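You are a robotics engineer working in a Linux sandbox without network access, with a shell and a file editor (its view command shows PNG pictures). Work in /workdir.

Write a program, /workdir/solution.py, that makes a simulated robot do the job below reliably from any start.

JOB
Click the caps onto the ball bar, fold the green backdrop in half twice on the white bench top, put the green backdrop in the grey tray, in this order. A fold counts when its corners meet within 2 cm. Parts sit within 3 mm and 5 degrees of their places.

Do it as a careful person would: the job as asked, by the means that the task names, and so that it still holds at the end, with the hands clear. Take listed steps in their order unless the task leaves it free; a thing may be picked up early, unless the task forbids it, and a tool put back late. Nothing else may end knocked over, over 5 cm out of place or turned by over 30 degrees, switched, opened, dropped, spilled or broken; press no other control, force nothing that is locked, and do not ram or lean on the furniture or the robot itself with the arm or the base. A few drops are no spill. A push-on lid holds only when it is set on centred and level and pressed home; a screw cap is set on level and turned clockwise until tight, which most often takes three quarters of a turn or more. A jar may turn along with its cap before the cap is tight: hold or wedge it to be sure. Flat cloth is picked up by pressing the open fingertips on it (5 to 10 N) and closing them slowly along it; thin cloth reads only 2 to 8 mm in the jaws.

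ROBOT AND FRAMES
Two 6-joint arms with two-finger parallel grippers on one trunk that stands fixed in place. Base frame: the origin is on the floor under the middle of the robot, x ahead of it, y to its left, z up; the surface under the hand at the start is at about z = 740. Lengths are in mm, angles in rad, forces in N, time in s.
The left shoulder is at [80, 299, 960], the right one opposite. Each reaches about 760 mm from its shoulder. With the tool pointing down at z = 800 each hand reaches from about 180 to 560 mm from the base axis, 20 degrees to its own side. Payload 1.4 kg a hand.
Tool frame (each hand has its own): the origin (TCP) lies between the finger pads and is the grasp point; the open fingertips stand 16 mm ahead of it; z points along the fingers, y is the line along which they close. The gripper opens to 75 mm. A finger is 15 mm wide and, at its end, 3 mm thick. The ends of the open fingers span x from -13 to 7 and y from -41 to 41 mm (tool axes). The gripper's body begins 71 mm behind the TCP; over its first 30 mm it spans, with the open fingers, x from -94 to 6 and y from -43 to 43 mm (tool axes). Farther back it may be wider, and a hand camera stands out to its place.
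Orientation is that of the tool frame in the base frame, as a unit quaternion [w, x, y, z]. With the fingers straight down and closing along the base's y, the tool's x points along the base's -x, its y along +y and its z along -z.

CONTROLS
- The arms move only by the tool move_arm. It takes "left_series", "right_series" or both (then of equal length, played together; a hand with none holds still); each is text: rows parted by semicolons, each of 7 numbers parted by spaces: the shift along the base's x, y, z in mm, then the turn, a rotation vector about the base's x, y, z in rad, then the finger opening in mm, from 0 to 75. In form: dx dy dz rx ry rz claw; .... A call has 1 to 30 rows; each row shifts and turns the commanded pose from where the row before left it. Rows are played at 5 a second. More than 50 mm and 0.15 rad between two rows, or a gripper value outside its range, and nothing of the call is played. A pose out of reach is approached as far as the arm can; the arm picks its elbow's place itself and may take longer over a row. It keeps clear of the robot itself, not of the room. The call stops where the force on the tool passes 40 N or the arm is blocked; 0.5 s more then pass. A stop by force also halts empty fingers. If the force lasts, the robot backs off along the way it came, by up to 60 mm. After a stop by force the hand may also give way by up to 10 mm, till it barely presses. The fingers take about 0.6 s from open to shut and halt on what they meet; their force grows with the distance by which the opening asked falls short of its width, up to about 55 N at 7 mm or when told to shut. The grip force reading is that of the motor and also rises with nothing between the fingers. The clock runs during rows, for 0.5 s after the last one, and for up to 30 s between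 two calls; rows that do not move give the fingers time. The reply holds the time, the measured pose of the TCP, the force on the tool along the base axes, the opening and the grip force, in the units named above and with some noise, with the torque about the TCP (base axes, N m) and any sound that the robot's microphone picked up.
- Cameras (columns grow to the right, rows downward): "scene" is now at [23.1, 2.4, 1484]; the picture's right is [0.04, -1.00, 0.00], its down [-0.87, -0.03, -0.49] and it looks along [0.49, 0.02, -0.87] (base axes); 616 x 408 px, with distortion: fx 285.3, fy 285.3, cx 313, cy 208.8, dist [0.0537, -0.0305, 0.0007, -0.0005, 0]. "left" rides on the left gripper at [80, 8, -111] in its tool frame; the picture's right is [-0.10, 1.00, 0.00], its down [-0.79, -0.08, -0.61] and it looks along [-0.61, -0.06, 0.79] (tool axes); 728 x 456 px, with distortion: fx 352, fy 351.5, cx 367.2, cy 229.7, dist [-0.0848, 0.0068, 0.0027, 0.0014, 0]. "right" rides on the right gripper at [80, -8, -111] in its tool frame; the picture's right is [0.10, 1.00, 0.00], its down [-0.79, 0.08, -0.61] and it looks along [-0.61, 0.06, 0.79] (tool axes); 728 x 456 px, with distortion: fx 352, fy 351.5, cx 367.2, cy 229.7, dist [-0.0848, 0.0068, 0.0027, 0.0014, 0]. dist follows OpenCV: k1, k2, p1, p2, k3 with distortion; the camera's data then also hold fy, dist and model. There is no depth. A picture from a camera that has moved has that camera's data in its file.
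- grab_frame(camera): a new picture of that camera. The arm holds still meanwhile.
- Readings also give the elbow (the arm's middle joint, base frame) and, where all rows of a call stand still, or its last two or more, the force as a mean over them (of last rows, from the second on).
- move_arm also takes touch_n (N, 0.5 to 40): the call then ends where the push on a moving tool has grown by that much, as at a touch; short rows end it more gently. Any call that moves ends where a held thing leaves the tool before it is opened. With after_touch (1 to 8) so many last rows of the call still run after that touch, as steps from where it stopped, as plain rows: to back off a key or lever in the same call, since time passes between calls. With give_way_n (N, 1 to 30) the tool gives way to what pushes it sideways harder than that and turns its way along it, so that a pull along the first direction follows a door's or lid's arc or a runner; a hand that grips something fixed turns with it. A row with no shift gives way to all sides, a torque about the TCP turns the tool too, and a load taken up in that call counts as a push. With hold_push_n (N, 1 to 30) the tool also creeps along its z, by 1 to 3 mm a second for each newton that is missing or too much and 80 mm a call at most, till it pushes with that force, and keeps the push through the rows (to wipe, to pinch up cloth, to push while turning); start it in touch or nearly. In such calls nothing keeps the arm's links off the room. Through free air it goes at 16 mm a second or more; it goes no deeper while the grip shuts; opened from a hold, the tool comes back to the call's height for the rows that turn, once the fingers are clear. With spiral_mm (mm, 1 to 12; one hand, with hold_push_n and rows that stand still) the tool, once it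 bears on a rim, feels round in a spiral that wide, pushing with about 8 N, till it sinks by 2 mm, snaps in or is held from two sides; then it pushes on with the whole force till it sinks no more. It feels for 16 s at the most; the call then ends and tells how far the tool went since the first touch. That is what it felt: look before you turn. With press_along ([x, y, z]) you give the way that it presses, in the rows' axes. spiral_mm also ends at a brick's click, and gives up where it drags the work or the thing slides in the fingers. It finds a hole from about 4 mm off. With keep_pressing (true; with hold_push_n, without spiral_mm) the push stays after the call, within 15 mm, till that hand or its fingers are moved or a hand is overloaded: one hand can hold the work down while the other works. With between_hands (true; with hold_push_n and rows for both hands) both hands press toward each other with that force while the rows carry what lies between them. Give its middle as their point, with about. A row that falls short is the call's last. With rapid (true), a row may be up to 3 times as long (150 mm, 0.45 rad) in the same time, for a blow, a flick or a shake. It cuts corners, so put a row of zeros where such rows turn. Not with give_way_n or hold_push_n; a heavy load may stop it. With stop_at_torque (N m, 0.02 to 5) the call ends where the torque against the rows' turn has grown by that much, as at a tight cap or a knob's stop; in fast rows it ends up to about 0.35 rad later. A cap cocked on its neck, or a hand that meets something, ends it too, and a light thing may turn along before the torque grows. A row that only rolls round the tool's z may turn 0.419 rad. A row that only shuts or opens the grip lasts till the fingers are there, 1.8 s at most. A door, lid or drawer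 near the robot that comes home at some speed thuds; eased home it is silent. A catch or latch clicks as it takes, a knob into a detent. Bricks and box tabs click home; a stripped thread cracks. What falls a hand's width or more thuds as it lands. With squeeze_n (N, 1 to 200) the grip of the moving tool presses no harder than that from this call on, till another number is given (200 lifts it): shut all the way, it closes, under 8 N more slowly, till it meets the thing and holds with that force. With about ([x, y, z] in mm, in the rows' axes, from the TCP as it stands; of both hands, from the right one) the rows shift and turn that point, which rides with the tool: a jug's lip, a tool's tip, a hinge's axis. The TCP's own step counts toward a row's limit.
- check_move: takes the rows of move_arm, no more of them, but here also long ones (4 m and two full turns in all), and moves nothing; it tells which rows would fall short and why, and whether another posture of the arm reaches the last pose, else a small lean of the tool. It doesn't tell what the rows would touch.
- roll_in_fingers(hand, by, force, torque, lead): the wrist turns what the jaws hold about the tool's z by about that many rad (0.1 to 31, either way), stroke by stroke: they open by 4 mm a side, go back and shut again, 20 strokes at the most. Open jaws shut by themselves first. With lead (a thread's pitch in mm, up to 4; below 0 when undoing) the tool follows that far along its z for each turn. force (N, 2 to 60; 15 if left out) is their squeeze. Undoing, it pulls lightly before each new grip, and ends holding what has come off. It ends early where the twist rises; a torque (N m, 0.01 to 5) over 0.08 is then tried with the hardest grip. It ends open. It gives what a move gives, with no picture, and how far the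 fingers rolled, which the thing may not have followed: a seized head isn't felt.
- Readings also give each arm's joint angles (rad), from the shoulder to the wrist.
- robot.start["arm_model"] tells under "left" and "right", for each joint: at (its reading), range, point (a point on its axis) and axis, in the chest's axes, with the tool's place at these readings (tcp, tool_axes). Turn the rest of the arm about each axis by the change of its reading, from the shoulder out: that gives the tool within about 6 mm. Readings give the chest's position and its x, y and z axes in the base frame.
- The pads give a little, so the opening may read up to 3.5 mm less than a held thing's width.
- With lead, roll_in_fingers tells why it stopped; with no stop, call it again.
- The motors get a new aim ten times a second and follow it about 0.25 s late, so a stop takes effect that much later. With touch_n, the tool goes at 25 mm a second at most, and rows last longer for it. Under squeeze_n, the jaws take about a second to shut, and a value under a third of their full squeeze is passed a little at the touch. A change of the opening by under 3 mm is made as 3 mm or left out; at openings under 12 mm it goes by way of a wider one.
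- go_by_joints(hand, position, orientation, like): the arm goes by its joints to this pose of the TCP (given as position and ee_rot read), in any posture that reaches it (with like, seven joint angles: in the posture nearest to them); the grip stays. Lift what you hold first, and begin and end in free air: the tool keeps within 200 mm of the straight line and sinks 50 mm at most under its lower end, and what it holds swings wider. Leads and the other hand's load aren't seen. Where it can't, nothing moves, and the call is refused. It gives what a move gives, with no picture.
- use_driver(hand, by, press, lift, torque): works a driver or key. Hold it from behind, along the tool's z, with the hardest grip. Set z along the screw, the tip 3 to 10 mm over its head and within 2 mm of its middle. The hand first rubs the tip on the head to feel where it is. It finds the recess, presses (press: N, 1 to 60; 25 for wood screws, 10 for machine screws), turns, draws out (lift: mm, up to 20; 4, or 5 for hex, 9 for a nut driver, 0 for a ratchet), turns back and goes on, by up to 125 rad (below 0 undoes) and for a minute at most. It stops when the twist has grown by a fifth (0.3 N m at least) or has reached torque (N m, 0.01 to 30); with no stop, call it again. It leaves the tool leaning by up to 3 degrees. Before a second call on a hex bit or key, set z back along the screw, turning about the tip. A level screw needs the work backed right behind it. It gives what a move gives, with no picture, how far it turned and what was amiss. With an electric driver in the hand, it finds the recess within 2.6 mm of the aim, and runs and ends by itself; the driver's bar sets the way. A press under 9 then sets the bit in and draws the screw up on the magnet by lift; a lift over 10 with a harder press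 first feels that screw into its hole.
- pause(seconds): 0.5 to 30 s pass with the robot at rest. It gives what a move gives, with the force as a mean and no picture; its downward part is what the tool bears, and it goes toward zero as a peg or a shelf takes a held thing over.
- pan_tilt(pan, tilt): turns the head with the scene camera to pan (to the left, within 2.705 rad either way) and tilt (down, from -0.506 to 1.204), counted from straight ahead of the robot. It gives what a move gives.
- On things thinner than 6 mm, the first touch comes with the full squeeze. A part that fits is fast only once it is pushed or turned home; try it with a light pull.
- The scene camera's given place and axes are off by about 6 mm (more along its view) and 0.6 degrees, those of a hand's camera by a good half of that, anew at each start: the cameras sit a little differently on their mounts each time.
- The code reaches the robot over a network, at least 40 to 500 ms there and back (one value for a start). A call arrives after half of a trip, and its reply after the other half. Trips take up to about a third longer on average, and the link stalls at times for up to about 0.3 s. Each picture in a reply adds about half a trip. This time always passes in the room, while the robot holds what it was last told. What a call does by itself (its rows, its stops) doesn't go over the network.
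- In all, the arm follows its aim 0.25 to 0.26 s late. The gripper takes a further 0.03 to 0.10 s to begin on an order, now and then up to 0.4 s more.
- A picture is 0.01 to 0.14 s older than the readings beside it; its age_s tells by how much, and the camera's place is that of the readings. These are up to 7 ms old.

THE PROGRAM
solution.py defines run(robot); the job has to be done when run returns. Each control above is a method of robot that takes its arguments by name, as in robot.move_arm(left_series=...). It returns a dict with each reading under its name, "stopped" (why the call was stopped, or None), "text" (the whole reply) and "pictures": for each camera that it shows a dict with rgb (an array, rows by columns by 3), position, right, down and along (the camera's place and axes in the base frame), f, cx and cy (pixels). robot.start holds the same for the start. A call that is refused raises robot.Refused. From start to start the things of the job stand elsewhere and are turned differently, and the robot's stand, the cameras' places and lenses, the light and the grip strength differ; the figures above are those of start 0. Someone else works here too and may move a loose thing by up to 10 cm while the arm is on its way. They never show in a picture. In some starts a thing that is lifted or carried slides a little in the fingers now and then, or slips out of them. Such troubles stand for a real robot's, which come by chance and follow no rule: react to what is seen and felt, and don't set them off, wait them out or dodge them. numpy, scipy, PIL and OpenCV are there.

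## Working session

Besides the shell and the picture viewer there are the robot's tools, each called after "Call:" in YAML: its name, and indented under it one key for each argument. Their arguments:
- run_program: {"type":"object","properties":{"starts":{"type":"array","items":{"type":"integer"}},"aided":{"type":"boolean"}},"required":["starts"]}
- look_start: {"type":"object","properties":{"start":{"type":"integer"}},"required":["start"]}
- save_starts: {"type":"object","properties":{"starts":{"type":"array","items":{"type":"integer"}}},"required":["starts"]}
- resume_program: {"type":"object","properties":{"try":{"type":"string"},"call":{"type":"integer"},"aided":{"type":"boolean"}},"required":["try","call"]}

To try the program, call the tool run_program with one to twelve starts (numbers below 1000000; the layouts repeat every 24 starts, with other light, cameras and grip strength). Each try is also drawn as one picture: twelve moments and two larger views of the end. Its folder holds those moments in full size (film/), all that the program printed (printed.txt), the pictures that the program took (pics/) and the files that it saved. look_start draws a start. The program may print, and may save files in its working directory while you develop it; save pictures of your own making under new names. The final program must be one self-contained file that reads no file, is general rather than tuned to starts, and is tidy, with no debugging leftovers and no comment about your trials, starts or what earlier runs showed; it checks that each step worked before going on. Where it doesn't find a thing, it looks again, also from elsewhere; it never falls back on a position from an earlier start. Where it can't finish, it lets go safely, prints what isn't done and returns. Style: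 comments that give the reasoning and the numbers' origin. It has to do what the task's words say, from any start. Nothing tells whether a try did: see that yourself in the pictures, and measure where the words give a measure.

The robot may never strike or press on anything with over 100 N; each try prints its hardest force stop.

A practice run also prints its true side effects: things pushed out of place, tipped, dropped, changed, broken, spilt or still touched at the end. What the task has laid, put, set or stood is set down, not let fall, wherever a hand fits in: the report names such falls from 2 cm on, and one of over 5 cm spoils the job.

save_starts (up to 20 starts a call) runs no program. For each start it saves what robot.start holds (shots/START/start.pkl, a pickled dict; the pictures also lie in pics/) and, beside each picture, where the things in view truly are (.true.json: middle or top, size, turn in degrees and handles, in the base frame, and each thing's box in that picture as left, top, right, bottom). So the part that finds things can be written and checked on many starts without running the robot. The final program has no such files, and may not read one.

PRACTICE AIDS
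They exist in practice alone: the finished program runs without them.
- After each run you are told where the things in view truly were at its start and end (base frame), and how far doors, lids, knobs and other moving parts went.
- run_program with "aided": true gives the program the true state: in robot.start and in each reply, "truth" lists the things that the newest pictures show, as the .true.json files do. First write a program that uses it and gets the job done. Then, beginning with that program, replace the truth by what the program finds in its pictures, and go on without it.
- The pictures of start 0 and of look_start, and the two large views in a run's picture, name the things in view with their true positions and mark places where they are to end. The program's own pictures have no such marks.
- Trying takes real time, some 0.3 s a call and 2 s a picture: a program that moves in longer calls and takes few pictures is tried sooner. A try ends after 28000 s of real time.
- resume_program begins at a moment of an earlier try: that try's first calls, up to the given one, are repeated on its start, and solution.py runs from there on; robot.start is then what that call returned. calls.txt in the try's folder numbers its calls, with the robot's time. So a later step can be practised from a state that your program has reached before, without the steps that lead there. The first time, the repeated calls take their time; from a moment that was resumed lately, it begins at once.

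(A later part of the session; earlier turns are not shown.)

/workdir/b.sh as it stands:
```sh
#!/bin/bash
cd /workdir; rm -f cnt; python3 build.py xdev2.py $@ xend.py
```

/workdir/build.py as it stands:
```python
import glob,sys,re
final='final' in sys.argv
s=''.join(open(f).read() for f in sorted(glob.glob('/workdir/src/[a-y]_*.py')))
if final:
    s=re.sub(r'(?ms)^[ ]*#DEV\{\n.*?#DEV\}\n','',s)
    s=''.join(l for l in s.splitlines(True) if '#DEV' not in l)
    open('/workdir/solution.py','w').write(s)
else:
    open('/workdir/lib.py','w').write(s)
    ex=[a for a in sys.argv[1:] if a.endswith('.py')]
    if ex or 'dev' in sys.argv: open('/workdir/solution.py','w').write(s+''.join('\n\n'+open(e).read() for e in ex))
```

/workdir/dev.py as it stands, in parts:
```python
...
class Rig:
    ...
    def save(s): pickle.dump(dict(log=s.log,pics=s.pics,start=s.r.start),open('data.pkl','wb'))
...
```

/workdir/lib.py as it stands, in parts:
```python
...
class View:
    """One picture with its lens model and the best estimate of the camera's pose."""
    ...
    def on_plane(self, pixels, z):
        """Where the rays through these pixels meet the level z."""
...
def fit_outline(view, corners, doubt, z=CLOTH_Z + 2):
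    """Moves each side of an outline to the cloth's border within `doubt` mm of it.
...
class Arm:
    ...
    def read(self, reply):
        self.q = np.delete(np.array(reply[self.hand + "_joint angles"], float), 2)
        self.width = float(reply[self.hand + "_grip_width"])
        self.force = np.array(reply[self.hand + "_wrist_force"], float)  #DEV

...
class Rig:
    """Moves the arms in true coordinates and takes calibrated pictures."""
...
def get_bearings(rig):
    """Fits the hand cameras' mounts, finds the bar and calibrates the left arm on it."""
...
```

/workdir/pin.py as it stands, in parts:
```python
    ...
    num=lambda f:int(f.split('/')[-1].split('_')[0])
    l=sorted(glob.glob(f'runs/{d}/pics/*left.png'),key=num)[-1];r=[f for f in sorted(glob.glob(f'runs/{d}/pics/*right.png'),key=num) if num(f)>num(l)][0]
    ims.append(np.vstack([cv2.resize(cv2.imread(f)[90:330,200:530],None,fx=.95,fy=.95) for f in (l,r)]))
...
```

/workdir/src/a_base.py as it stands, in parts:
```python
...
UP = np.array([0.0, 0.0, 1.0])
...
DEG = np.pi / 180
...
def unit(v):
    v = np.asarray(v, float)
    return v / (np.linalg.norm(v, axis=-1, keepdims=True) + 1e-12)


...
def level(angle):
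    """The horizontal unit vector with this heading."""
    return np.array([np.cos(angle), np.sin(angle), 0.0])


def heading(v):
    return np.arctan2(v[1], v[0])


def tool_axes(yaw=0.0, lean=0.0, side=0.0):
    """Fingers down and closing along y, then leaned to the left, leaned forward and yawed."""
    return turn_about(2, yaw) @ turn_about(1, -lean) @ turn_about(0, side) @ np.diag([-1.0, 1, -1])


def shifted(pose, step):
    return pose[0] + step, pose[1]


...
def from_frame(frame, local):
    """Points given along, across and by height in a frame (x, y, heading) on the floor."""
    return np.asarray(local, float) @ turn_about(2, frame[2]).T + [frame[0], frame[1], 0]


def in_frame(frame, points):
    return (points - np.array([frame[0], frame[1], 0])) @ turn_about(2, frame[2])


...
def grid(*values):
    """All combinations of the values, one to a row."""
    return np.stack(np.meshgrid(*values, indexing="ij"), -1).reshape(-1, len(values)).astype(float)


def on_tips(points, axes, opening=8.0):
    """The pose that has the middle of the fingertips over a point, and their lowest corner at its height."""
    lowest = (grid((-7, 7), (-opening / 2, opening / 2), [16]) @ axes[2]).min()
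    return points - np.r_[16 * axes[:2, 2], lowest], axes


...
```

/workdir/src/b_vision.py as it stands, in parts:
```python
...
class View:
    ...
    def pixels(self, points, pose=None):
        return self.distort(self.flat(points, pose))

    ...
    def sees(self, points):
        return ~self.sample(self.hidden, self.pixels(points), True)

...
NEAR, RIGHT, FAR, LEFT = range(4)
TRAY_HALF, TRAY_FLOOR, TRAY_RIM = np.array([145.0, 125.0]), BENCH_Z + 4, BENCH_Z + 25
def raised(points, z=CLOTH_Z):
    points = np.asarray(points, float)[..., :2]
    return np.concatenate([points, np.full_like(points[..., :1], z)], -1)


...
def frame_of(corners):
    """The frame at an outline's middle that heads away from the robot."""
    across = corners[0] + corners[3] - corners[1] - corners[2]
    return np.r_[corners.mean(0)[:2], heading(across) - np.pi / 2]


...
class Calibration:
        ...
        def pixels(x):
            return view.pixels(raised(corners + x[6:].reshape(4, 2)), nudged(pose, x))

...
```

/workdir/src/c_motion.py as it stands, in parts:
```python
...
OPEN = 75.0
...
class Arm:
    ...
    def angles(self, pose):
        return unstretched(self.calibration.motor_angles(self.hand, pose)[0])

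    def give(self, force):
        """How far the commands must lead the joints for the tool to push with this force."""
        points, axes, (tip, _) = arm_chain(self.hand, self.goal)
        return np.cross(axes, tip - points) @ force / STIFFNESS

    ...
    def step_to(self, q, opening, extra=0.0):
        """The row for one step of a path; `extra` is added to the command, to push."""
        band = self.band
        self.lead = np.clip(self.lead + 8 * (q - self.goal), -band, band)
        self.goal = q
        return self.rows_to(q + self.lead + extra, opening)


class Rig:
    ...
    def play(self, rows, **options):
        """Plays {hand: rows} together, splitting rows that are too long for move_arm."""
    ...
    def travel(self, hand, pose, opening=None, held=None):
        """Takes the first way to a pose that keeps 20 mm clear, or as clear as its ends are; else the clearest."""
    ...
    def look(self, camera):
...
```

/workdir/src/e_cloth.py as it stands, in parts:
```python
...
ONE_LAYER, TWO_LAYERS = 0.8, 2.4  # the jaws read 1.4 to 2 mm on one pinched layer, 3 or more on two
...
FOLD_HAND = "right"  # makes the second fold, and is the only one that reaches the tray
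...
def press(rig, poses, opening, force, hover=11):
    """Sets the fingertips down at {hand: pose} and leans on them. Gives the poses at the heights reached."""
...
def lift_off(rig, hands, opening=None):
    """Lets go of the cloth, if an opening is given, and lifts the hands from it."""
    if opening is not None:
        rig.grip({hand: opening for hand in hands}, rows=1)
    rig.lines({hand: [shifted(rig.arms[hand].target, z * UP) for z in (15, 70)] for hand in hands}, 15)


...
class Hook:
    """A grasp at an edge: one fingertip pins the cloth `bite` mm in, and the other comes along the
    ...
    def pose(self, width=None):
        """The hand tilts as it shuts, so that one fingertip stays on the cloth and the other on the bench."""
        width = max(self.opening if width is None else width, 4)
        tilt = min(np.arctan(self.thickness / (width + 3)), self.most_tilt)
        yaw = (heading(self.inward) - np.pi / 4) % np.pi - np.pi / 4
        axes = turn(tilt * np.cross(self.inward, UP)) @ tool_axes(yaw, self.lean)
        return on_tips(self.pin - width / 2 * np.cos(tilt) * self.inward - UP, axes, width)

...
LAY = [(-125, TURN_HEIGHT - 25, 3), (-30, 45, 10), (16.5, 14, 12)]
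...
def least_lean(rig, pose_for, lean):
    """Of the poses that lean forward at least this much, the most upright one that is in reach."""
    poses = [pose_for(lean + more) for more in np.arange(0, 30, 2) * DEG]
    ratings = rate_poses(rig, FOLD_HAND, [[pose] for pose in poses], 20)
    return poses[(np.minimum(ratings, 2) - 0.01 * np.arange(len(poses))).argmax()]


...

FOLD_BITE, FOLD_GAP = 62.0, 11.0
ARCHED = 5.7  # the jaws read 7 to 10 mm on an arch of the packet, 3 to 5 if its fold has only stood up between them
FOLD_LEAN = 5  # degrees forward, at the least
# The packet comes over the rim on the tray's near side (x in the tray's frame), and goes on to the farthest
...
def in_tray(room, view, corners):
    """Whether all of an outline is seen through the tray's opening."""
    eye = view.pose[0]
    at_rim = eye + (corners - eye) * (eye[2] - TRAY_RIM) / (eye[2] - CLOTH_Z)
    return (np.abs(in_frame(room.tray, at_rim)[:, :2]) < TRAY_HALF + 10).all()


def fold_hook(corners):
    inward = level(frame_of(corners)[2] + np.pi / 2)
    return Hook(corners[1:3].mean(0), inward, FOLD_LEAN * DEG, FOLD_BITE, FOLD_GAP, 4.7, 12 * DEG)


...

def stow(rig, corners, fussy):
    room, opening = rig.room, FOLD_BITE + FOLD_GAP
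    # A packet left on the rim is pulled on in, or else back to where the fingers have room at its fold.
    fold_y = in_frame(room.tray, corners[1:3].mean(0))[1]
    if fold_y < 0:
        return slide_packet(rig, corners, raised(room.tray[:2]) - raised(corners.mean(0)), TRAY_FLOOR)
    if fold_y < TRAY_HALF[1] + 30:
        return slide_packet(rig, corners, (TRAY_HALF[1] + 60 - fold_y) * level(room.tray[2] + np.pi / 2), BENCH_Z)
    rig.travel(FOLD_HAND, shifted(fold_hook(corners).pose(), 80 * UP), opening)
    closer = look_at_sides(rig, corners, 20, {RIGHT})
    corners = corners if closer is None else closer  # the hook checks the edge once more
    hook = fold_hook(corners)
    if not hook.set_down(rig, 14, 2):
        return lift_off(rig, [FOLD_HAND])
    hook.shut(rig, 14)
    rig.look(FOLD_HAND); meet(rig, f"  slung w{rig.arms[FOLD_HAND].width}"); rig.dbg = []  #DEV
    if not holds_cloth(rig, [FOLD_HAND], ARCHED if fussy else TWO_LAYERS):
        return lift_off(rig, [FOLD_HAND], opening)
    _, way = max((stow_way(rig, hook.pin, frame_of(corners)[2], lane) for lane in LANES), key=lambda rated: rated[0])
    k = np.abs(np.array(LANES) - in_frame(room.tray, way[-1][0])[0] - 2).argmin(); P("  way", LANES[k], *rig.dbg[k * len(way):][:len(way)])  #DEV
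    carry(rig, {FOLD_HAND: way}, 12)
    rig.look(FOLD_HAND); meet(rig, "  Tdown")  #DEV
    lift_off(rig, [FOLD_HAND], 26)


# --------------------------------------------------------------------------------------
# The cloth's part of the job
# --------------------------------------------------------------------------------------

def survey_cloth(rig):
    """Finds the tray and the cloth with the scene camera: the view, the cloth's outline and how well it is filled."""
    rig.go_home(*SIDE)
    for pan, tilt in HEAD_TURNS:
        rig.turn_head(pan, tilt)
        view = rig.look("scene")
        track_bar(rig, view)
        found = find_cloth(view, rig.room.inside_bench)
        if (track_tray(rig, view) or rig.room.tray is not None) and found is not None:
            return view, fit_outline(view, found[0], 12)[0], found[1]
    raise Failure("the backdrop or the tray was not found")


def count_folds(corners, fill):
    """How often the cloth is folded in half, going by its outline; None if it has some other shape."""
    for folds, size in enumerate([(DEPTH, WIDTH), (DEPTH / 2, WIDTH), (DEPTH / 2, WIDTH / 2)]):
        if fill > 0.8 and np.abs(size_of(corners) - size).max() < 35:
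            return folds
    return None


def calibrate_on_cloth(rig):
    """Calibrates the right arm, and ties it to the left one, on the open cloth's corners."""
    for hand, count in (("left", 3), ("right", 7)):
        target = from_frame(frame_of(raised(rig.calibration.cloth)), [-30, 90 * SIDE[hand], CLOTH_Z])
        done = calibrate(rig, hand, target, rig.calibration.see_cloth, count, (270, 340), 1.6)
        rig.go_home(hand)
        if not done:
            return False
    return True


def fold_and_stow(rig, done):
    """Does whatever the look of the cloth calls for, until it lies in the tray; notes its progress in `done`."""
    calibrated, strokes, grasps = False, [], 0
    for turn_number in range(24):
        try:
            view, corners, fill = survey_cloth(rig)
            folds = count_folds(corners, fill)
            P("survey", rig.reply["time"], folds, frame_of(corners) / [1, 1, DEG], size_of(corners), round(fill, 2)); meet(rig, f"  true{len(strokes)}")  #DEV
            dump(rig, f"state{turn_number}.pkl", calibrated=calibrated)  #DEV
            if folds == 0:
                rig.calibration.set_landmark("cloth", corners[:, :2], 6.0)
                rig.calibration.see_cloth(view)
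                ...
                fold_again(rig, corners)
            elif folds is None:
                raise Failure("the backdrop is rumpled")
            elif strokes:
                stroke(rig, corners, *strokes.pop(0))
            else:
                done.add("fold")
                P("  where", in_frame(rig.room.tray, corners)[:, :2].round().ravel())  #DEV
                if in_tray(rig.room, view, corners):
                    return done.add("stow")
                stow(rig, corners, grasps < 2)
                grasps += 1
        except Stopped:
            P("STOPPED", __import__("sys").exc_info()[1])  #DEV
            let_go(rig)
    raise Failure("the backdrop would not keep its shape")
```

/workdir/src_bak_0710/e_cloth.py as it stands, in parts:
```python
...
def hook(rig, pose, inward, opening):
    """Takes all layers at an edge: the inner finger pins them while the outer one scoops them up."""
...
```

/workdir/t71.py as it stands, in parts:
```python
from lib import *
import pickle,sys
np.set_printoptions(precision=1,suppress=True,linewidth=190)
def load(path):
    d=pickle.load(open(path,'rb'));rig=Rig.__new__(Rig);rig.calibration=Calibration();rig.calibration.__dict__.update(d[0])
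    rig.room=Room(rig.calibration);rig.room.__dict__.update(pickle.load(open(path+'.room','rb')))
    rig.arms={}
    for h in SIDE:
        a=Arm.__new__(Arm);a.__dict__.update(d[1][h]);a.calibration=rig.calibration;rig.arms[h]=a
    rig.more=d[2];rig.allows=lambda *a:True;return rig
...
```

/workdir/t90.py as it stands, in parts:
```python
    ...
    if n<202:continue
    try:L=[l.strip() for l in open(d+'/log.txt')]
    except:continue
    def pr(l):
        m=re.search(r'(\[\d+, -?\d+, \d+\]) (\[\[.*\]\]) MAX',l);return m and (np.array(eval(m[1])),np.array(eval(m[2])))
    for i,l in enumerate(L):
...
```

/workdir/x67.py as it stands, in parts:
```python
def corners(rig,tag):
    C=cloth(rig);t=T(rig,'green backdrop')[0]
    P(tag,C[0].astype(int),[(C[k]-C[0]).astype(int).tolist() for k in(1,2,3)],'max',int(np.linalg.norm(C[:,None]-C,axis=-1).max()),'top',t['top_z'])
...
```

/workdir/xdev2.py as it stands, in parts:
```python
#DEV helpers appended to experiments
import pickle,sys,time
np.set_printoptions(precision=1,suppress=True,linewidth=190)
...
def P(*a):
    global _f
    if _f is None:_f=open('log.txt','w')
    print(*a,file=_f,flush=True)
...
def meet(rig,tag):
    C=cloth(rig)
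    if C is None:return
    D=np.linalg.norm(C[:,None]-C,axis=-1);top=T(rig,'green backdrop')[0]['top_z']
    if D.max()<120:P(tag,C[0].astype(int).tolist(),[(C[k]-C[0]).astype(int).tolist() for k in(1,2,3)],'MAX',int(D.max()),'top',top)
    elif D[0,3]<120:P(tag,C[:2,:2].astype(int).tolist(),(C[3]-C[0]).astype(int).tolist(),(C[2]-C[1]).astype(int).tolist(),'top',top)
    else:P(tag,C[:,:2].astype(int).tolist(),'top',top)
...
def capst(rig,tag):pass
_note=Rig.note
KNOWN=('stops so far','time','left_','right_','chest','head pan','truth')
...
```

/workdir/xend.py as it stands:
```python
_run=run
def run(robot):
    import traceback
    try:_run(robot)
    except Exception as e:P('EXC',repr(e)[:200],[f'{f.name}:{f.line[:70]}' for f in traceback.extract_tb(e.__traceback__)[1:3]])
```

View /workdir/v/a.png

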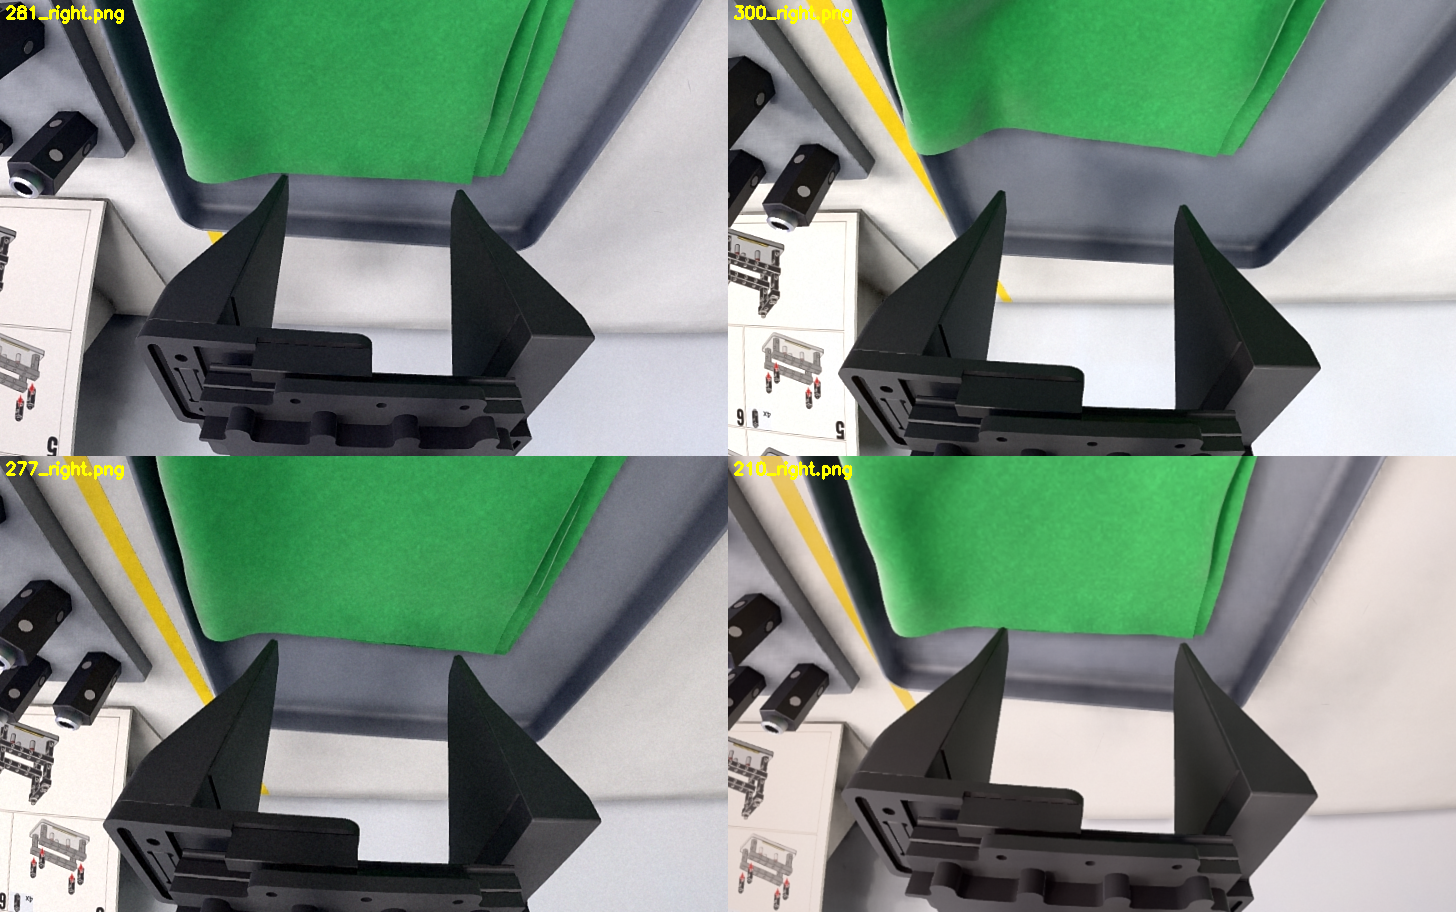

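```bash
cd /workdir && grep -n "^def \|^class \|^[A-Z_, ]* = " src/b_vision.py | cut -c1-110; sed -n '/^class View/,/^def /p' src/b_vision.py; sed -n '/^def find_border/,/^def find_tray/p' src/b_vision.py | head -120
```

```text
10:FINGER_OUTLINE = np.array([
20:FINGER_SECTIONS = [(16, -7, 3), (6, -17, 4.5), (-6, -28, 6), (-20, -41, 10), (-32, -53, 15),
22:BLUR_SHRINK = 0.5  # px by which glare from the white bench eats into a dark or red outline
25:def gripper_parts(opening):
37:def grown(mask, pixels):
42:class View:
150:def robust_step(misfit, x, prior, step, scale, noise=1.5):
164:def nudged(pose, x):
169:POSE_STEP = np.array([0.1] * 3 + [3e-4] * 3)
172:def nominal_mount(hand):
180:def fit_mount(view):
210:BAR_LENGTH, BAR_WIDTH, BAR_TOP = 260.0, 44.0, BENCH_Z + 17.5
211:BALL_SPOTS, BALL_RADIUS, BALL_Z = (-105.0, -35.0, 35.0, 105.0), 15.0, BENCH_Z + 46.5
212:COLLAR_RADIUS, COLLAR_TOP = 16.0, BENCH_Z + 24.0  # the bright disc at the foot of each stem
213:CAP_RADIUS, CAP_LENGTH = 19.0, 50.0
214:SEATED_Z = BAR_TOP + CAP_LENGTH / 2
217:def cap_body(centre, axis):
223:def bar_bodies(bar, eye, capped):
240:def search_bar(view, poses):
258:def find_bar(view):
268:LYING_Z, STANDING_Z = BENCH_Z + CAP_RADIUS, BENCH_Z + CAP_LENGTH / 2
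271:def match_cap(view, caps, reach):
290:def fit_cap(view, cap, ways, spread):
317:def fit_resting_cap(view, cap):
322:def find_cap(view, near, reach):
335:def end_brightness(view, cap):
355:CLOTH_Z = BENCH_Z + 1.0
356:NEAR, RIGHT, FAR, LEFT = range(4)
357:TRAY_HALF, TRAY_FLOOR, TRAY_RIM = np.array([145.0, 125.0]), BENCH_Z + 4, BENCH_Z + 25
360:def raised(points, z=CLOTH_Z):
365:def rectangle(frame, depth, width):
369:def frame_of(corners):
375:def size_of(corners):
381:def find_cloth(view, on_bench, z=CLOTH_Z):
402:def fit_line(points, scale):
413:def find_border(view, points, inward, reach):
424:def crossing(first, second):
429:def find_corner(view, corners, k, doubt, span=70.0):
449:def fit_outline(view, corners, doubt, z=CLOTH_Z + 2):
472:def lies_at(view, corners, margin=10):
486:def tray_body(tray):
492:def find_tray(view, near):
526:class Calibration:
535:    ARM_USUAL = np.r_[np.array([0, -1.0, 0.8] + [0] * 9 + [-0.2, -0.09, -0.02, -0.1, -0.1, -0.07]) * DEG,
537:    ARM_SPREAD = np.r_[np.array([1.5, 0.8, 0.8, 3, 3, 3] + [0.6] * 6 + [0.08] * 6) * DEG, 1, 1, 2, 8, 4, 3
538:    INDEX = {"left": np.arange(24), "right": np.arange(24, 48), "scene": np.arange(48, 54),
540:    VIEW_SPREAD = np.array([0.5] * 3 + [0.15 * DEG] * 3)  # what the model leaves unexplained
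class View:
    """One picture with its lens model and the best estimate of the camera's pose."""

    def __init__(self, camera, picture):
        self.camera = camera
        self.rgb = np.asarray(picture["rgb"])
        self.focal = np.array([picture["f"], picture.get("fy", picture["f"])], float)
        self.centre = np.array([picture["cx"], picture["cy"]], float)
        self.dist = np.array(picture.get("dist", np.zeros(5)), float)
        u, _, v = np.linalg.svd(np.array([picture[k] for k in ("right", "down", "along")], float).T)
        self.read_pose = (np.array(picture["position"], float), u @ v)
        self.pose = self.read_pose
        self.hidden = np.zeros(self.rgb.shape[:2], bool)
        r, g, b = cv2.split(cv2.GaussianBlur(self.rgb.astype(np.float32) / 255, (0, 0), 0.8))
        # Each field is high inside the kind of thing it is named for.
        self.field = {"red": r - np.maximum(g, b), "green": g - np.maximum(r, b),
                      "dark": -np.maximum(r, np.maximum(g, b)), "white": np.minimum(r, np.minimum(g, b))}
        # Ratios do not change with the light; the 0.1 keeps grain in black things out.
        self.red = self.field["red"] > 0.3 * (r + 0.1)
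        self.green = self.field["green"] > 0.14 * (g + 0.1)

    def flat(self, points, pose=None):
        """Undistorted image coordinates (x / z, y / z) of points in space."""
        position, axes = self.pose if pose is None else pose
        local = (points - position) @ axes
        return local[..., :2] / np.maximum(local[..., 2:], 1.0)

    def distort(self, flat):
        k1, k2, p1, p2, k3 = self.dist
        x, y = np.moveaxis(flat, -1, 0)
        r = np.minimum(x * x + y * y, 2.0)  # the polynomial folds back outside the picture
        gain = 1 + r * (k1 + r * (k2 + r * k3))
        skew = np.minimum(1, 2.0 / (x * x + y * y + 1e-9))
        bent = np.stack([x * gain + skew * (2 * p1 * x * y + p2 * (3 * x * x + y * y)),
                         y * gain + skew * (2 * p2 * x * y + p1 * (x * x + 3 * y * y))], -1)
        return np.clip(bent * self.focal + self.centre, -5000, 5000)

    def pixels(self, points, pose=None):
        return self.distort(self.flat(points, pose))

    def on_plane(self, pixels, z):
        """Where the rays through these pixels meet the level z."""
        pixels = np.asarray(pixels, float)
        flat = (pixels - self.centre) / self.focal
        for _ in range(8):
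            flat = flat + (pixels - self.distort(flat)) / self.focal
        ray = np.concatenate([flat, np.ones_like(flat[..., :1])], -1) @ self.pose[1].T
        return self.pose[0] + ray * (z - self.pose[0][2]) / np.minimum(ray[..., 2:], -0.02)

    @staticmethod
    def sample(image, pixels, outside):
        """The image's values at the nearest pixels."""
        x, y = np.moveaxis(np.rint(pixels).astype(int), -1, 0)
        inside = (x >= 0) & (y >= 0) & (x < image.shape[1]) & (y < image.shape[0])
        return np.where(inside, image[y * inside, x * inside], outside)

    def sees(self, points):
        return ~self.sample(self.hidden, self.pixels(points), True)

    def cover(self, bodies, pose=None, grow=0):
        """The mask of the pixels that these convex bodies (clouds of points) cover."""
        mask = np.zeros(self.hidden.shape, np.uint8)
        for body in bodies:
            rim = self.outline(body, pose, gap=6, whole=True)[1]
            if len(rim):
                cv2.fillPoly(mask, [np.rint(rim).astype(np.int32)], 1)
        return grown(mask, grow)

    def outline(self, body, pose=None, gap=4, whole=False):
        """Points along a convex body's silhouette, with their pixels and outward normals."""
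        pose = self.pose if pose is None else pose
        depth = (body - pose[0]) @ pose[1][:, 2]
        body, depth = body[depth > 10], depth[depth > 10]
        if len(body) < 3:
            return np.zeros((0, 3)), np.zeros((0, 2)), np.zeros((0, 2))
        flat = self.flat(body, pose)
        hull = cv2.convexHull(flat.astype(np.float32), returnPoints=False)[:, 0]
        a, b = hull, np.roll(hull, -1)
        run = np.r_[0, np.cumsum(np.linalg.norm(flat[b] - flat[a], axis=1))]
        spots = np.linspace(0, run[-1], int(min(run[-1] * self.focal[0] / gap, 500)) + 8, endpoint=False)
        if whole:
            spots = np.union1d(spots, run[:-1])
        k = np.clip(np.searchsorted(run, spots, "right") - 1, 0, len(a) - 1)
        a, b, t = a[k], b[k], (spots - run[k]) / (run[k + 1] - run[k] + 1e-12)
        t = t * depth[a] / (t * depth[a] + (1 - t) * depth[b])
        points = body[a] + t[:, None] * (body[b] - body[a])
        here = self.flat(points, pose)
        pixels = self.distort(here)
        tangent = unit(self.distort(here + 1e-3 * unit(flat[b] - flat[a])) - pixels)
        return points, pixels, tangent[:, ::-1] * [1, -1]

    def find_edges(self, kind, pixels, normals, reach, hidden):
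        """The steepest fall of a field along each normal: its pixel, and the fall over 2 px."""
        if not len(pixels):
            return pixels, np.zeros(0)
        steps = np.arange(-reach - 1.5, reach + 1.6, 0.5)
        spots = (pixels[:, None] + steps[:, None] * normals[:, None]).astype(np.float32)
        profile = cv2.remap(self.field[kind], spots[..., 0], spots[..., 1], cv2.INTER_LINEAR,
                            borderMode=cv2.BORDER_REPLICATE)
        blind = self.sample(hidden, spots, True)
        fall = np.where(blind[:, :-4] | blind[:, 4:], 0, profile[:, :-4] - profile[:, 4:])
        k, rows = fall[:, 1:-1].argmax(1) + 1, np.arange(len(fall))
        before, peak, after = fall[rows, k - 1], fall[rows, k], fall[rows, k + 1]
        is_peak = (np.minimum(before, after) > 0) & (peak >= np.maximum(before, after))
        offset = steps[k + 2] + is_peak * 0.25 * (before - after) / np.minimum(before - 2 * peak + after, -1e-6)
        return pixels + offset[:, None] * normals, peak * is_peak


def robust_step(misfit, x, prior, step, scale, noise=1.5):
def find_border(view, points, inward, reach):
    """Looks for the cloth's border within `reach` px of a row of points. Gives where it is, and which were found."""
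    pixels = view.pixels(points)
    normals = unit(view.pixels(points + np.cross(inward, UP)) - pixels)[:, ::-1] * [1, -1]
    normals *= -np.sign(((view.pixels(points + inward) - pixels) * normals).sum(1))[:, None]
    found, strength = view.find_edges("green", pixels, normals, reach, view.hidden)
    good = (strength > 0.035) & view.sample(view.green, found - 3 * normals, False) \
        & (view.sample(view.field["white"], found + 3 * normals, 0) > 0.2)  # bench or tray, not an arm, beyond it
    return view.on_plane(found[good], points[0, 2])[:, :2], good


def crossing(first, second):
    """Where two 2D lines, each a point and a direction, meet."""
    return first[0] + first[1] * np.linalg.solve(np.c_[first[1], -second[1]], second[0] - first[0])[0]


def find_corner(view, corners, k, doubt, span=70.0):
    """Where corner k of the flat cloth shows, from the last `span` mm of its two sides; None if it does not."""
    corners = raised(corners)
    corner, ways = corners[k], [unit(corners[(k + d) % 4] - corners[k]) for d in (1, -1)]
    pixel_size = np.linalg.norm(corner - view.pose[0]) / view.focal[0]
    for reach in (np.clip(doubt / pixel_size, 3, 40), 3):
        lines = []
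        for way, other in (ways, ways[::-1]):
            points = corner + np.linspace(max(6, 2.5 * pixel_size), span, 20)[:, None] * way
            found, good = find_border(view, points, unit(other - (other @ way) * way), reach)
            if good.sum() < 9 or not good[:8].any():
                return None
            middle, along, share = fit_line(found, 0.4 + 0.5 * pixel_size)
            if (share < 0.7 and reach == 3) or abs(along @ way[:2]) < 0.95:
                return None
            lines.append((middle, along * np.sign(along @ way[:2])))
        corner, ways = raised(crossing(*lines)), [raised(along, 0) for _, along in lines]
    return corner


def fit_outline(view, corners, doubt, z=CLOTH_Z + 2):
    """Moves each side of an outline to the cloth's border within `doubt` mm of it.

    Gives the new corners and the set of the sides that were seen.
    """
    for reach in (doubt, 8):
        lines, seen = [], set()
        for k in range(4):
            start, end = raised(corners[[k, (k + 1) % 4]], z)
            way = unit(end - start)
            pixel_size = np.linalg.norm((start + end) / 2 - view.pose[0]) / view.focal[0]
            points = np.linspace(start + 8 * way, end - 8 * way, int(np.linalg.norm(end - start) / 4))
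            found, good = find_border(view, points, np.cross(UP, way), max(reach / pixel_size, 3))
            lines.append((start[:2], way[:2]))
            if good.sum() >= 14:
                middle, along, share = fit_line(found, 2 + 0.5 * pixel_size)
                if share > 0.6 and abs(along @ way[:2]) > 0.94:
                    lines[k] = middle, along
                    seen.add(k)
        corners = raised([crossing(lines[k - 1], lines[k]) for k in range(4)])
    return corners, seen


def lies_at(view, corners, margin=10):
    """Whether, as far as a view shows, there is cloth just inside each side of an outline and none just outside."""
    for k in range(4):
        start, end = corners[[k, (k + 1) % 4]]
        points, inward = np.linspace(start, end, 24)[2:-2], margin * np.cross(UP, unit(end - start))
        for sign in (1, -1):
            spots = points + sign * inward
            shown = view.sees(spots) & (view.sample(view.field["dark"], view.pixels(spots), 0) < -0.25)
            wrong = view.sample(view.green, view.pixels(spots), False) != (sign > 0)
            if np.sum(shown & wrong) > max(3, 0.4 * shown.sum()):
                return False
    return True


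def tray_body(tray):
    """The tray's outer shape; its corners are rounded."""
    boxes = [grid((-a, a), (-b, b), (BENCH_Z, TRAY_RIM)) for a, b in TRAY_HALF - 7 * np.eye(2)]
    return from_frame(tray, np.vstack(boxes))


def find_tray(view, near):
```

```bash
cd /workdir && python3 - <<'EOF'
s=open('src/b_vision.py').read()
new='''def stagger(view, corners):
    """By how much the top layer of a packet in the tray ends short of its outline, at the far left corner.

    Each layer's edge casts a thin shadow on the next; the innermost shadow is the top layer's.
    """
    along = unit(corners[0] - corners[3])
    inward, gone, depths = np.cross(UP, along) * np.sign(np.cross(UP, along) @ (corners[2] - corners[3])), np.arange(8, 40, 2.0), np.arange(-8, 45, 0.5)
    falls = []
    for slant in np.arange(-0.2, 0.21, 0.02):
        points = corners[3] + gone[:, None, None] * along + (depths + slant * (gone[:, None] - 8))[..., None] * inward
        x, y = np.moveaxis(view.pixels(raised(points, TRAY_FLOOR + 8)).astype(np.float32), -1, 0)
        light = np.log(cv2.remap(view.rgb[..., 1].astype(np.float32), x, y, cv2.INTER_LINEAR) + 10)
        falls.append(np.median(np.roll(light, -2, 1) - np.roll(light, 2, 1), 0))
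    fall = np.max(falls, 0)[2:-2]
    view.dbg = fall, depths[2:-2]  #DEV
    edges = (fall > 0.07) & (fall == maximum_filter1d(fall, 9))
    return depths[2:-2][edges].max(initial=0.0)


def tray_body(tray):'''
s=s.replace("def tray_body(tray):",new)
open('src/b_vision.py','w').write(s)
EOF
grep -n "^import\|^from" src/a_base.py; sed -n '/^def raised/,/^def rectangle/p' src/b_vision.py; cat runs/220_start20/pics/281_right.json | head -c 600; ls runs/220_start20/pics | grep 281
```

```text
8:import cv2
9:import numpy as np
10:from scipy.spatial.transform import Rotation
def raised(points, z=CLOTH_Z):
    points = np.asarray(points, float)[..., :2]
    return np.concatenate([points, np.full_like(points[..., :1], z)], -1)


def rectangle(frame, depth, width):
{"position": [468.3, -377.7, 913.9], "right": [-0.0634, 0.9971, -0.0432], "down": [0.6697, 0.0747, 0.7389], "along": [0.7399, 0.0179, -0.6725], "f": 352.0, "cx": 367.2, "cy": 229.7, "fy": 351.5, "dist": [-0.0848, 0.0068, 0.0027, 0.0014, 0], "model": "radial", "age_s": 0.086}281_right.json
281_right.png
```

```bash
cd /workdir && sed -i 's/^from scipy.spatial.transform import Rotation/from scipy.ndimage import maximum_filter1d\nfrom scipy.spatial.transform import Rotation/' src/a_base.py && python3 build.py && cat > t91.py <<'EOF'
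import glob,json,re,sys
from PIL import Image
exec(open('xdev2.py').read().split('_note=Rig.note')[0].replace('import pickle','from lib import *\nimport pickle'))
tiles=[]
for d in sorted(glob.glob('runs/220_*')):
    f=sorted(glob.glob(d+'/pics/*right.png'))[-7]
    p=json.load(open(f[:-3]+'json'));p['rgb']=np.array(Image.open(f).convert('RGB'));v=View('right',p)
    v.hidden=(v.rgb.max(2)<60)&~v.green
    l=[x for x in open(d+'/log.txt') if 'above' in x][-1]
    m=re.search(r'(\[\d+, -?\d+, \d+\]) (\[\[.*\]\]) MAX',l);c0=np.array(eval(m[1]),float);rel=np.array(eval(m[2]))
    ys,xs=np.nonzero(v.green&(np.arange(456)[:,None]<260));pts=v.on_plane(np.c_[xs,ys][::20],745)
    k=(pts[:,0]+pts[:,1]).argmax();c=pts[k]
    corners=raised([c+[-155,0,0],c+[-155,-195,0],c+[0,-195,0],c])
    corners,seen=fit_outline(v,corners,25,TRAY_FLOOR+1)
    s=stagger(v,corners);fall,dep=v.dbg
    pk=[(float(dep[i]),round(float(fall[i]),2)) for i in range(len(fall)) if fall[i]>0.03 and fall[i]==maximum_filter1d(fall,9)[i]]
    print(d[14:],seen,'true',(max(0,*rel[:,1])-rel[:,1]).tolist(),'got',s,pk)
    al=unit(corners[0]-corners[3]);inw=unit(corners[2]-corners[3])
    g,dd=np.mgrid[-10:60:.33,-10:50:.33];pp=raised(corners[3]+g[...,None]*al+dd[...,None]*inw,752);x,y=np.moveaxis(v.pixels(pp).astype(np.float32),-1,0)
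    tiles.append(cv2.remap(v.rgb,x,y,cv2.INTER_LINEAR))
Image.fromarray(np.vstack([np.hstack(tiles[:6]),np.hstack(tiles[6:])])).save('v/a.png')
EOF
python3 t91.py
```

```text
14 {1, 2, 3} true [11, 0, 8] got 14.0 [(4.0, 0.38), (14.0, 0.13), (20.0, 0.05), (25.5, 0.03)]
15 {2, 3} true [7, 0, 4] got 10.5 [(3.0, 0.48), (10.5, 0.2)]
18 {2, 3} true [13, 5, 3] got 15.0 [(6.5, 0.18), (15.0, 0.15)]
20 {2, 3} true [24, 12, 4] got 22.0 [(5.0, 0.33), (12.5, 0.13), (22.0, 0.17), (33.5, 0.04)]
22 set() true [17, 6, 12] got 38.5 [(-4.0, 0.03), (0.5, 0.03), (6.5, 0.06), (19.0, 0.07), (38.5, 0.78)]
38 {3} true [11, 5, 1] got 14.0 [(5.5, 0.13), (14.0, 0.12)]
39 {2, 3} true [9, 0, 6] got 11.5 [(3.0, 0.42), (11.5, 0.16)]
42 {2, 3} true [12, 0, 5] got 14.5 [(5.0, 0.4), (14.5, 0.13)]
5 {2, 3} true [7, 9, 4] got 7.5 [(3.5, 0.17), (7.5, 0.27)]
63 {1, 2, 3} true [10, 2, 5] got 11.0 [(2.5, 0.41), (11.0, 0.13)]
66 set() true [10, 0, 4] got 0.0 []
9 {1, 2, 3} true [11, 0, 4] got 14.0 [(3.5, 0.41), (14.0, 0.21)]
```

View /workdir/v/a.png

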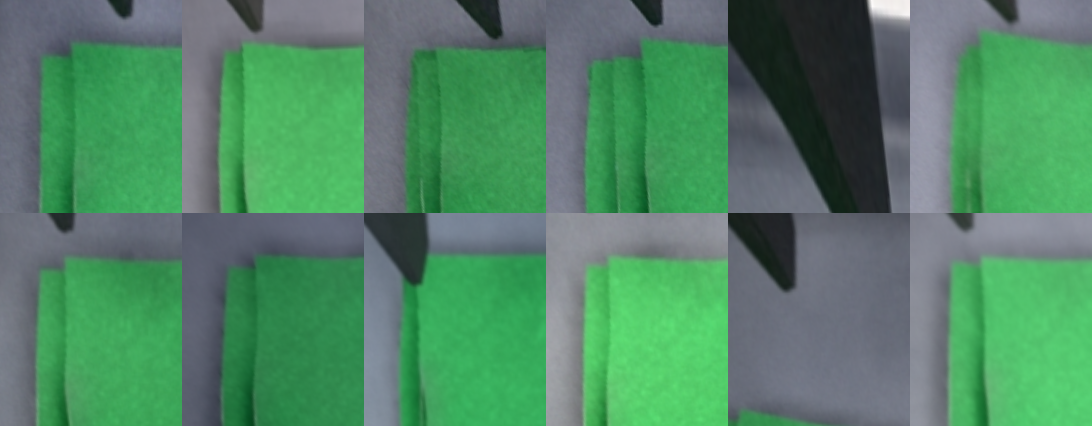

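```bash
cd /workdir && python3 - <<'EOF'
import re
s=open('src/b_vision.py').read()
a=s.index("def stagger(view, corners):");b=s.index("def tray_body(tray):")
s=s[:a]+'''def stagger(view, corner):
    """By how much the top layer of a packet in the tray ends short of its outline; `corner` is the frame at the far
    left corner. The edge of each layer casts a thin shadow on the next, and the innermost is the top layer's."""
    depths, rows, falls = np.arange(-8, 45, 0.5), np.arange(0, 31, 2.0), []
    for slant in np.arange(-0.2, 0.21, 0.02):
        back, depth = grid(rows, depths).T
        points = from_frame(corner, np.c_[-8 - back, -depth - slant * back, np.full_like(back, TRAY_FLOOR + 8)])
        points = points.reshape(len(rows), -1, 3)
        light = np.log(cv2.remap(view.rgb[..., 1].astype(np.float32), view.pixels(points).astype(np.float32), None,
                                 cv2.INTER_LINEAR) + 10)
        falls.append(np.median((light[:, 4:] - light[:, :-4]) * view.sees(points[:, :-4]), 0))
    fall = np.max(falls, 0)  # over 2 mm; at an edge it is 0.12 or more, in the weave's grain 0.05 at most
    view.dbg = fall, depths[2:-2]  #DEV
    return depths[2:-2][(fall > 0.08) & (fall == maximum_filter1d(fall, 9))].max(initial=0.0)


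'''+s[b:]
open('src/b_vision.py','w').write(s)

s=open('src/e_cloth.py').read()
s=s.replace("FOLD_BITE, FOLD_GAP = 62.0, 11.0\n","FOLD_BITES, FOLD_GAP = (54.0, 62.0), 11.0  # a second grasp is made beyond the crease of the first\n")
s=s.replace("ARCHED = 5.7  # the jaws read 7 to 10 mm on an arch of the packet, 3 to 5 if its fold has only stood up between them\n",
"# The jaws read 7 to 10 mm on an arch of the packet. With 3 to 5 mm its fold has only stood up\n# between them, and the rim would pull the lowest layer out.\nARCHED = 5.7\n")
s=s.replace("""def fold_hook(corners):
    inward = level(frame_of(corners)[2] + np.pi / 2)
    return Hook(corners[1:3].mean(0), inward, FOLD_LEAN * DEG, FOLD_BITE, FOLD_GAP, 4.7, 12 * DEG)""","""def fold_hook(corners, bite):
    inward = level(frame_of(corners)[2] + np.pi / 2)
    return Hook(corners[1:3].mean(0), inward, FOLD_LEAN * DEG, bite, FOLD_GAP, 4.7, 12 * DEG)""")
s=s.replace("""def stow(rig, corners, fussy):
    room, opening = rig.room, FOLD_BITE + FOLD_GAP
""","""def stow(rig, corners, attempt):
    room, bite = rig.room, FOLD_BITES[attempt > 0]
""")
s=s.replace("shifted(fold_hook(corners).pose(), 80 * UP), opening)","shifted(fold_hook(corners, bite).pose(), 80 * UP), bite + FOLD_GAP)")
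s=s.replace("    hook = fold_hook(corners)\n","    hook = fold_hook(corners, bite)\n")
s=s.replace("""ARCHED if fussy else TWO_LAYERS):
        return lift_off(rig, [FOLD_HAND], opening)""","""ARCHED if attempt < 2 else TWO_LAYERS):
        return lift_off(rig, [FOLD_HAND], hook.opening)""")
s=s.replace("""    lift_off(rig, [FOLD_HAND], 26)
""","""    lift_off(rig, [FOLD_HAND], 26)


def square_up(rig, corners):
    \"\"\"If a lower layer sticks out of the packet in the tray, it is eased back against the tray's wall.\"\"\"
    arm, tray = rig.arms[FOLD_HAND], rig.room.tray
    x, y, _ = in_frame(tray, corners[3])

    def tips_at(back, right):
        spot = from_frame(tray, [x - back, y - right, TRAY_FLOOR + 7])
        return least_lean(rig, lambda lean: on_tips(spot, tool_axes(tray[2], lean)), 0)

    rig.travel(FOLD_HAND, shifted(tips_at(15, 10), 60 * UP), OPEN)
    view = rig.look(FOLD_HAND)
    outline, seen = fit_outline(view, corners, 15, TRAY_FLOOR + 4)
    out = stagger(view, np.r_[outline[3][:2], heading(outline[3] - outline[0])]) if {FAR, LEFT} <= seen else 0
    # The end gives some 4 mm as it meets the wall (3 mm thick). Pushed until the top layer is
    # within about 15 mm of the wall, it would lift the corners instead.
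    length, left = TRAY_HALF[1] - 3 - y + np.clip(out - 18, -1, 15), level(tray[2] + np.pi / 2)
    meet(rig, f"  stagger {out} {seen} gap{122 - y:.0f}")  #DEV
    if out < 16 or length < 3:
        return
    rig.travel(FOLD_HAND, shifted(tips_at(30, 70), 60 * UP), 0)
    pressed = press(rig, {FOLD_HAND: tips_at(30, 70)}, 0, 5, hover=14)[FOLD_HAND]
    start, sent = arm.pose[0] @ left, 0.0

    def send(distances, push):
        rig.play({FOLD_HAND: [arm.step_to(arm.angles(shifted(pressed, distance * left)), 0, arm.give(-push * UP))
                              for distance in distances]})

    for _ in range(4):  # the soft joints fall short, so the fingers are sent on by what is missing
        missing = start + length - arm.pose[0] @ left
        if missing > 1.5:
            send([*np.arange(sent + 3, sent + missing, 3), sent + missing, sent + missing], 5)
            sent += missing
    P("  squared at", arm.pose[0] @ left - start - 122 + y)  #DEV
    send([sent - 5], 2)
    lift_off(rig, [FOLD_HAND])
""")
s=s.replace("    calibrated, strokes, grasps = False, [], 0\n","    calibrated, strokes, stows, squared = False, [], 0, False\n")
s=s.replace("""                if in_tray(rig.room, view, corners):
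                    return done.add("stow")
                stow(rig, corners, grasps < 2)
                grasps += 1
""","""                if not in_tray(rig.room, view, corners):
                    stow(rig, corners, stows)
                    stows += 1
                elif not squared:
                    squared = True
                    square_up(rig, corners)
                else:
                    return done.add("stow")
""")
open('src/e_cloth.py','w').write(s)
t=open('t91.py').read().replace("s=stagger(v,corners)","s=stagger(v,np.r_[corners[3][:2],heading(corners[3]-corners[0])])").replace("(np.arange(456)[:,None]<260)","(np.arange(456)[:,None]<260)&(v.rgb[...,1]>90)")
open('t91.py','w').write(t)
EOF
python3 build.py && python3 t91.py; python3 build.py final; python3 chk.py | grep -v "unused local" | head -4; sed -n '/^def grid/,/^def /p' src/a_base.py; sed -n '/def look/,/def /p' src/c_motion.py; grep -n "range(24)" src/e_cloth.py
```

```text
14 {1, 2, 3} true [11, 0, 8] got 14.5 [(4.0, 0.37), (14.5, 0.13), (20.0, 0.05)]
15 {2, 3} true [7, 0, 4] got 10.5 [(3.0, 0.48), (10.5, 0.2)]
18 {2, 3} true [13, 5, 3] got 15.0 [(6.5, 0.18), (15.0, 0.15)]
20 {2, 3} true [24, 12, 4] got 22.0 [(5.0, 0.33), (12.5, 0.13), (22.0, 0.17), (33.5, 0.03), (38.0, 0.03)]
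22 {2, 3} true [17, 6, 12] got 16.5 [(7.0, 0.23), (16.5, 0.12)]
38 {3} true [11, 5, 1] got 14.0 [(6.0, 0.13), (14.0, 0.12)]
39 {2, 3} true [9, 0, 6] got 11.5 [(3.0, 0.42), (11.5, 0.16)]
42 {2, 3} true [12, 0, 5] got 14.5 [(4.5, 0.4), (14.5, 0.14)]
5 {3} true [7, 9, 4] got 9.0 [(3.5, 0.18), (9.0, 0.26)]
63 {1, 2, 3} true [10, 2, 5] got 11.0 [(2.5, 0.41), (11.0, 0.13)]
66 {2, 3} true [10, 0, 4] got 12.5 [(4.5, 0.33), (12.5, 0.12)]
9 {1, 2, 3} true [11, 0, 4] got 14.0 [(3.5, 0.41), (14.0, 0.21)]
unused top []
unused attrs []
max len 120 []
36 def turn_between(start, end):
def grid(*values):
    """All combinations of the values, one to a row."""
    return np.stack(np.meshgrid(*values, indexing="ij"), -1).reshape(-1, len(values)).astype(float)


def on_tips(points, axes, opening=8.0):
    def look(self, camera):
        reply = self.robot.grab_frame(camera=camera)
        self.clicks += "snap" in reply["text"] or "click" in reply["text"]
        #DEV{
        view = self.as_view(camera, reply["pictures"][camera])
        view.truth = reply.get("truth")
        self.views = getattr(self, "views", []) + [(view, set(self.room.capped))]
        return view
        #DEV}
        return self.as_view(camera, reply["pictures"][camera])


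def let_go(rig):
618:    for turn_number in range(24):
```

```bash
cd /workdir && cat > x96.py <<'EOF'
exec(open('/workdir/x94.py').read())
_caps=run
def run(robot):
    global TURN_HEIGHT
    S=int(__import__('os').getcwd().split('start')[-1])
    if S in (233,41,6):return _caps(robot)
    TURN_HEIGHT=184;LAY[-1]=(7,14,12)
    rig=Rig(robot);get_bearings(rig)
    fold_and_stow(rig,set())
EOF
./b.sh x96.py && python3 -c "import solution"; rm -rf src_bak_1850; cp -r src src_bak_1850
```

```text
(no output)
```

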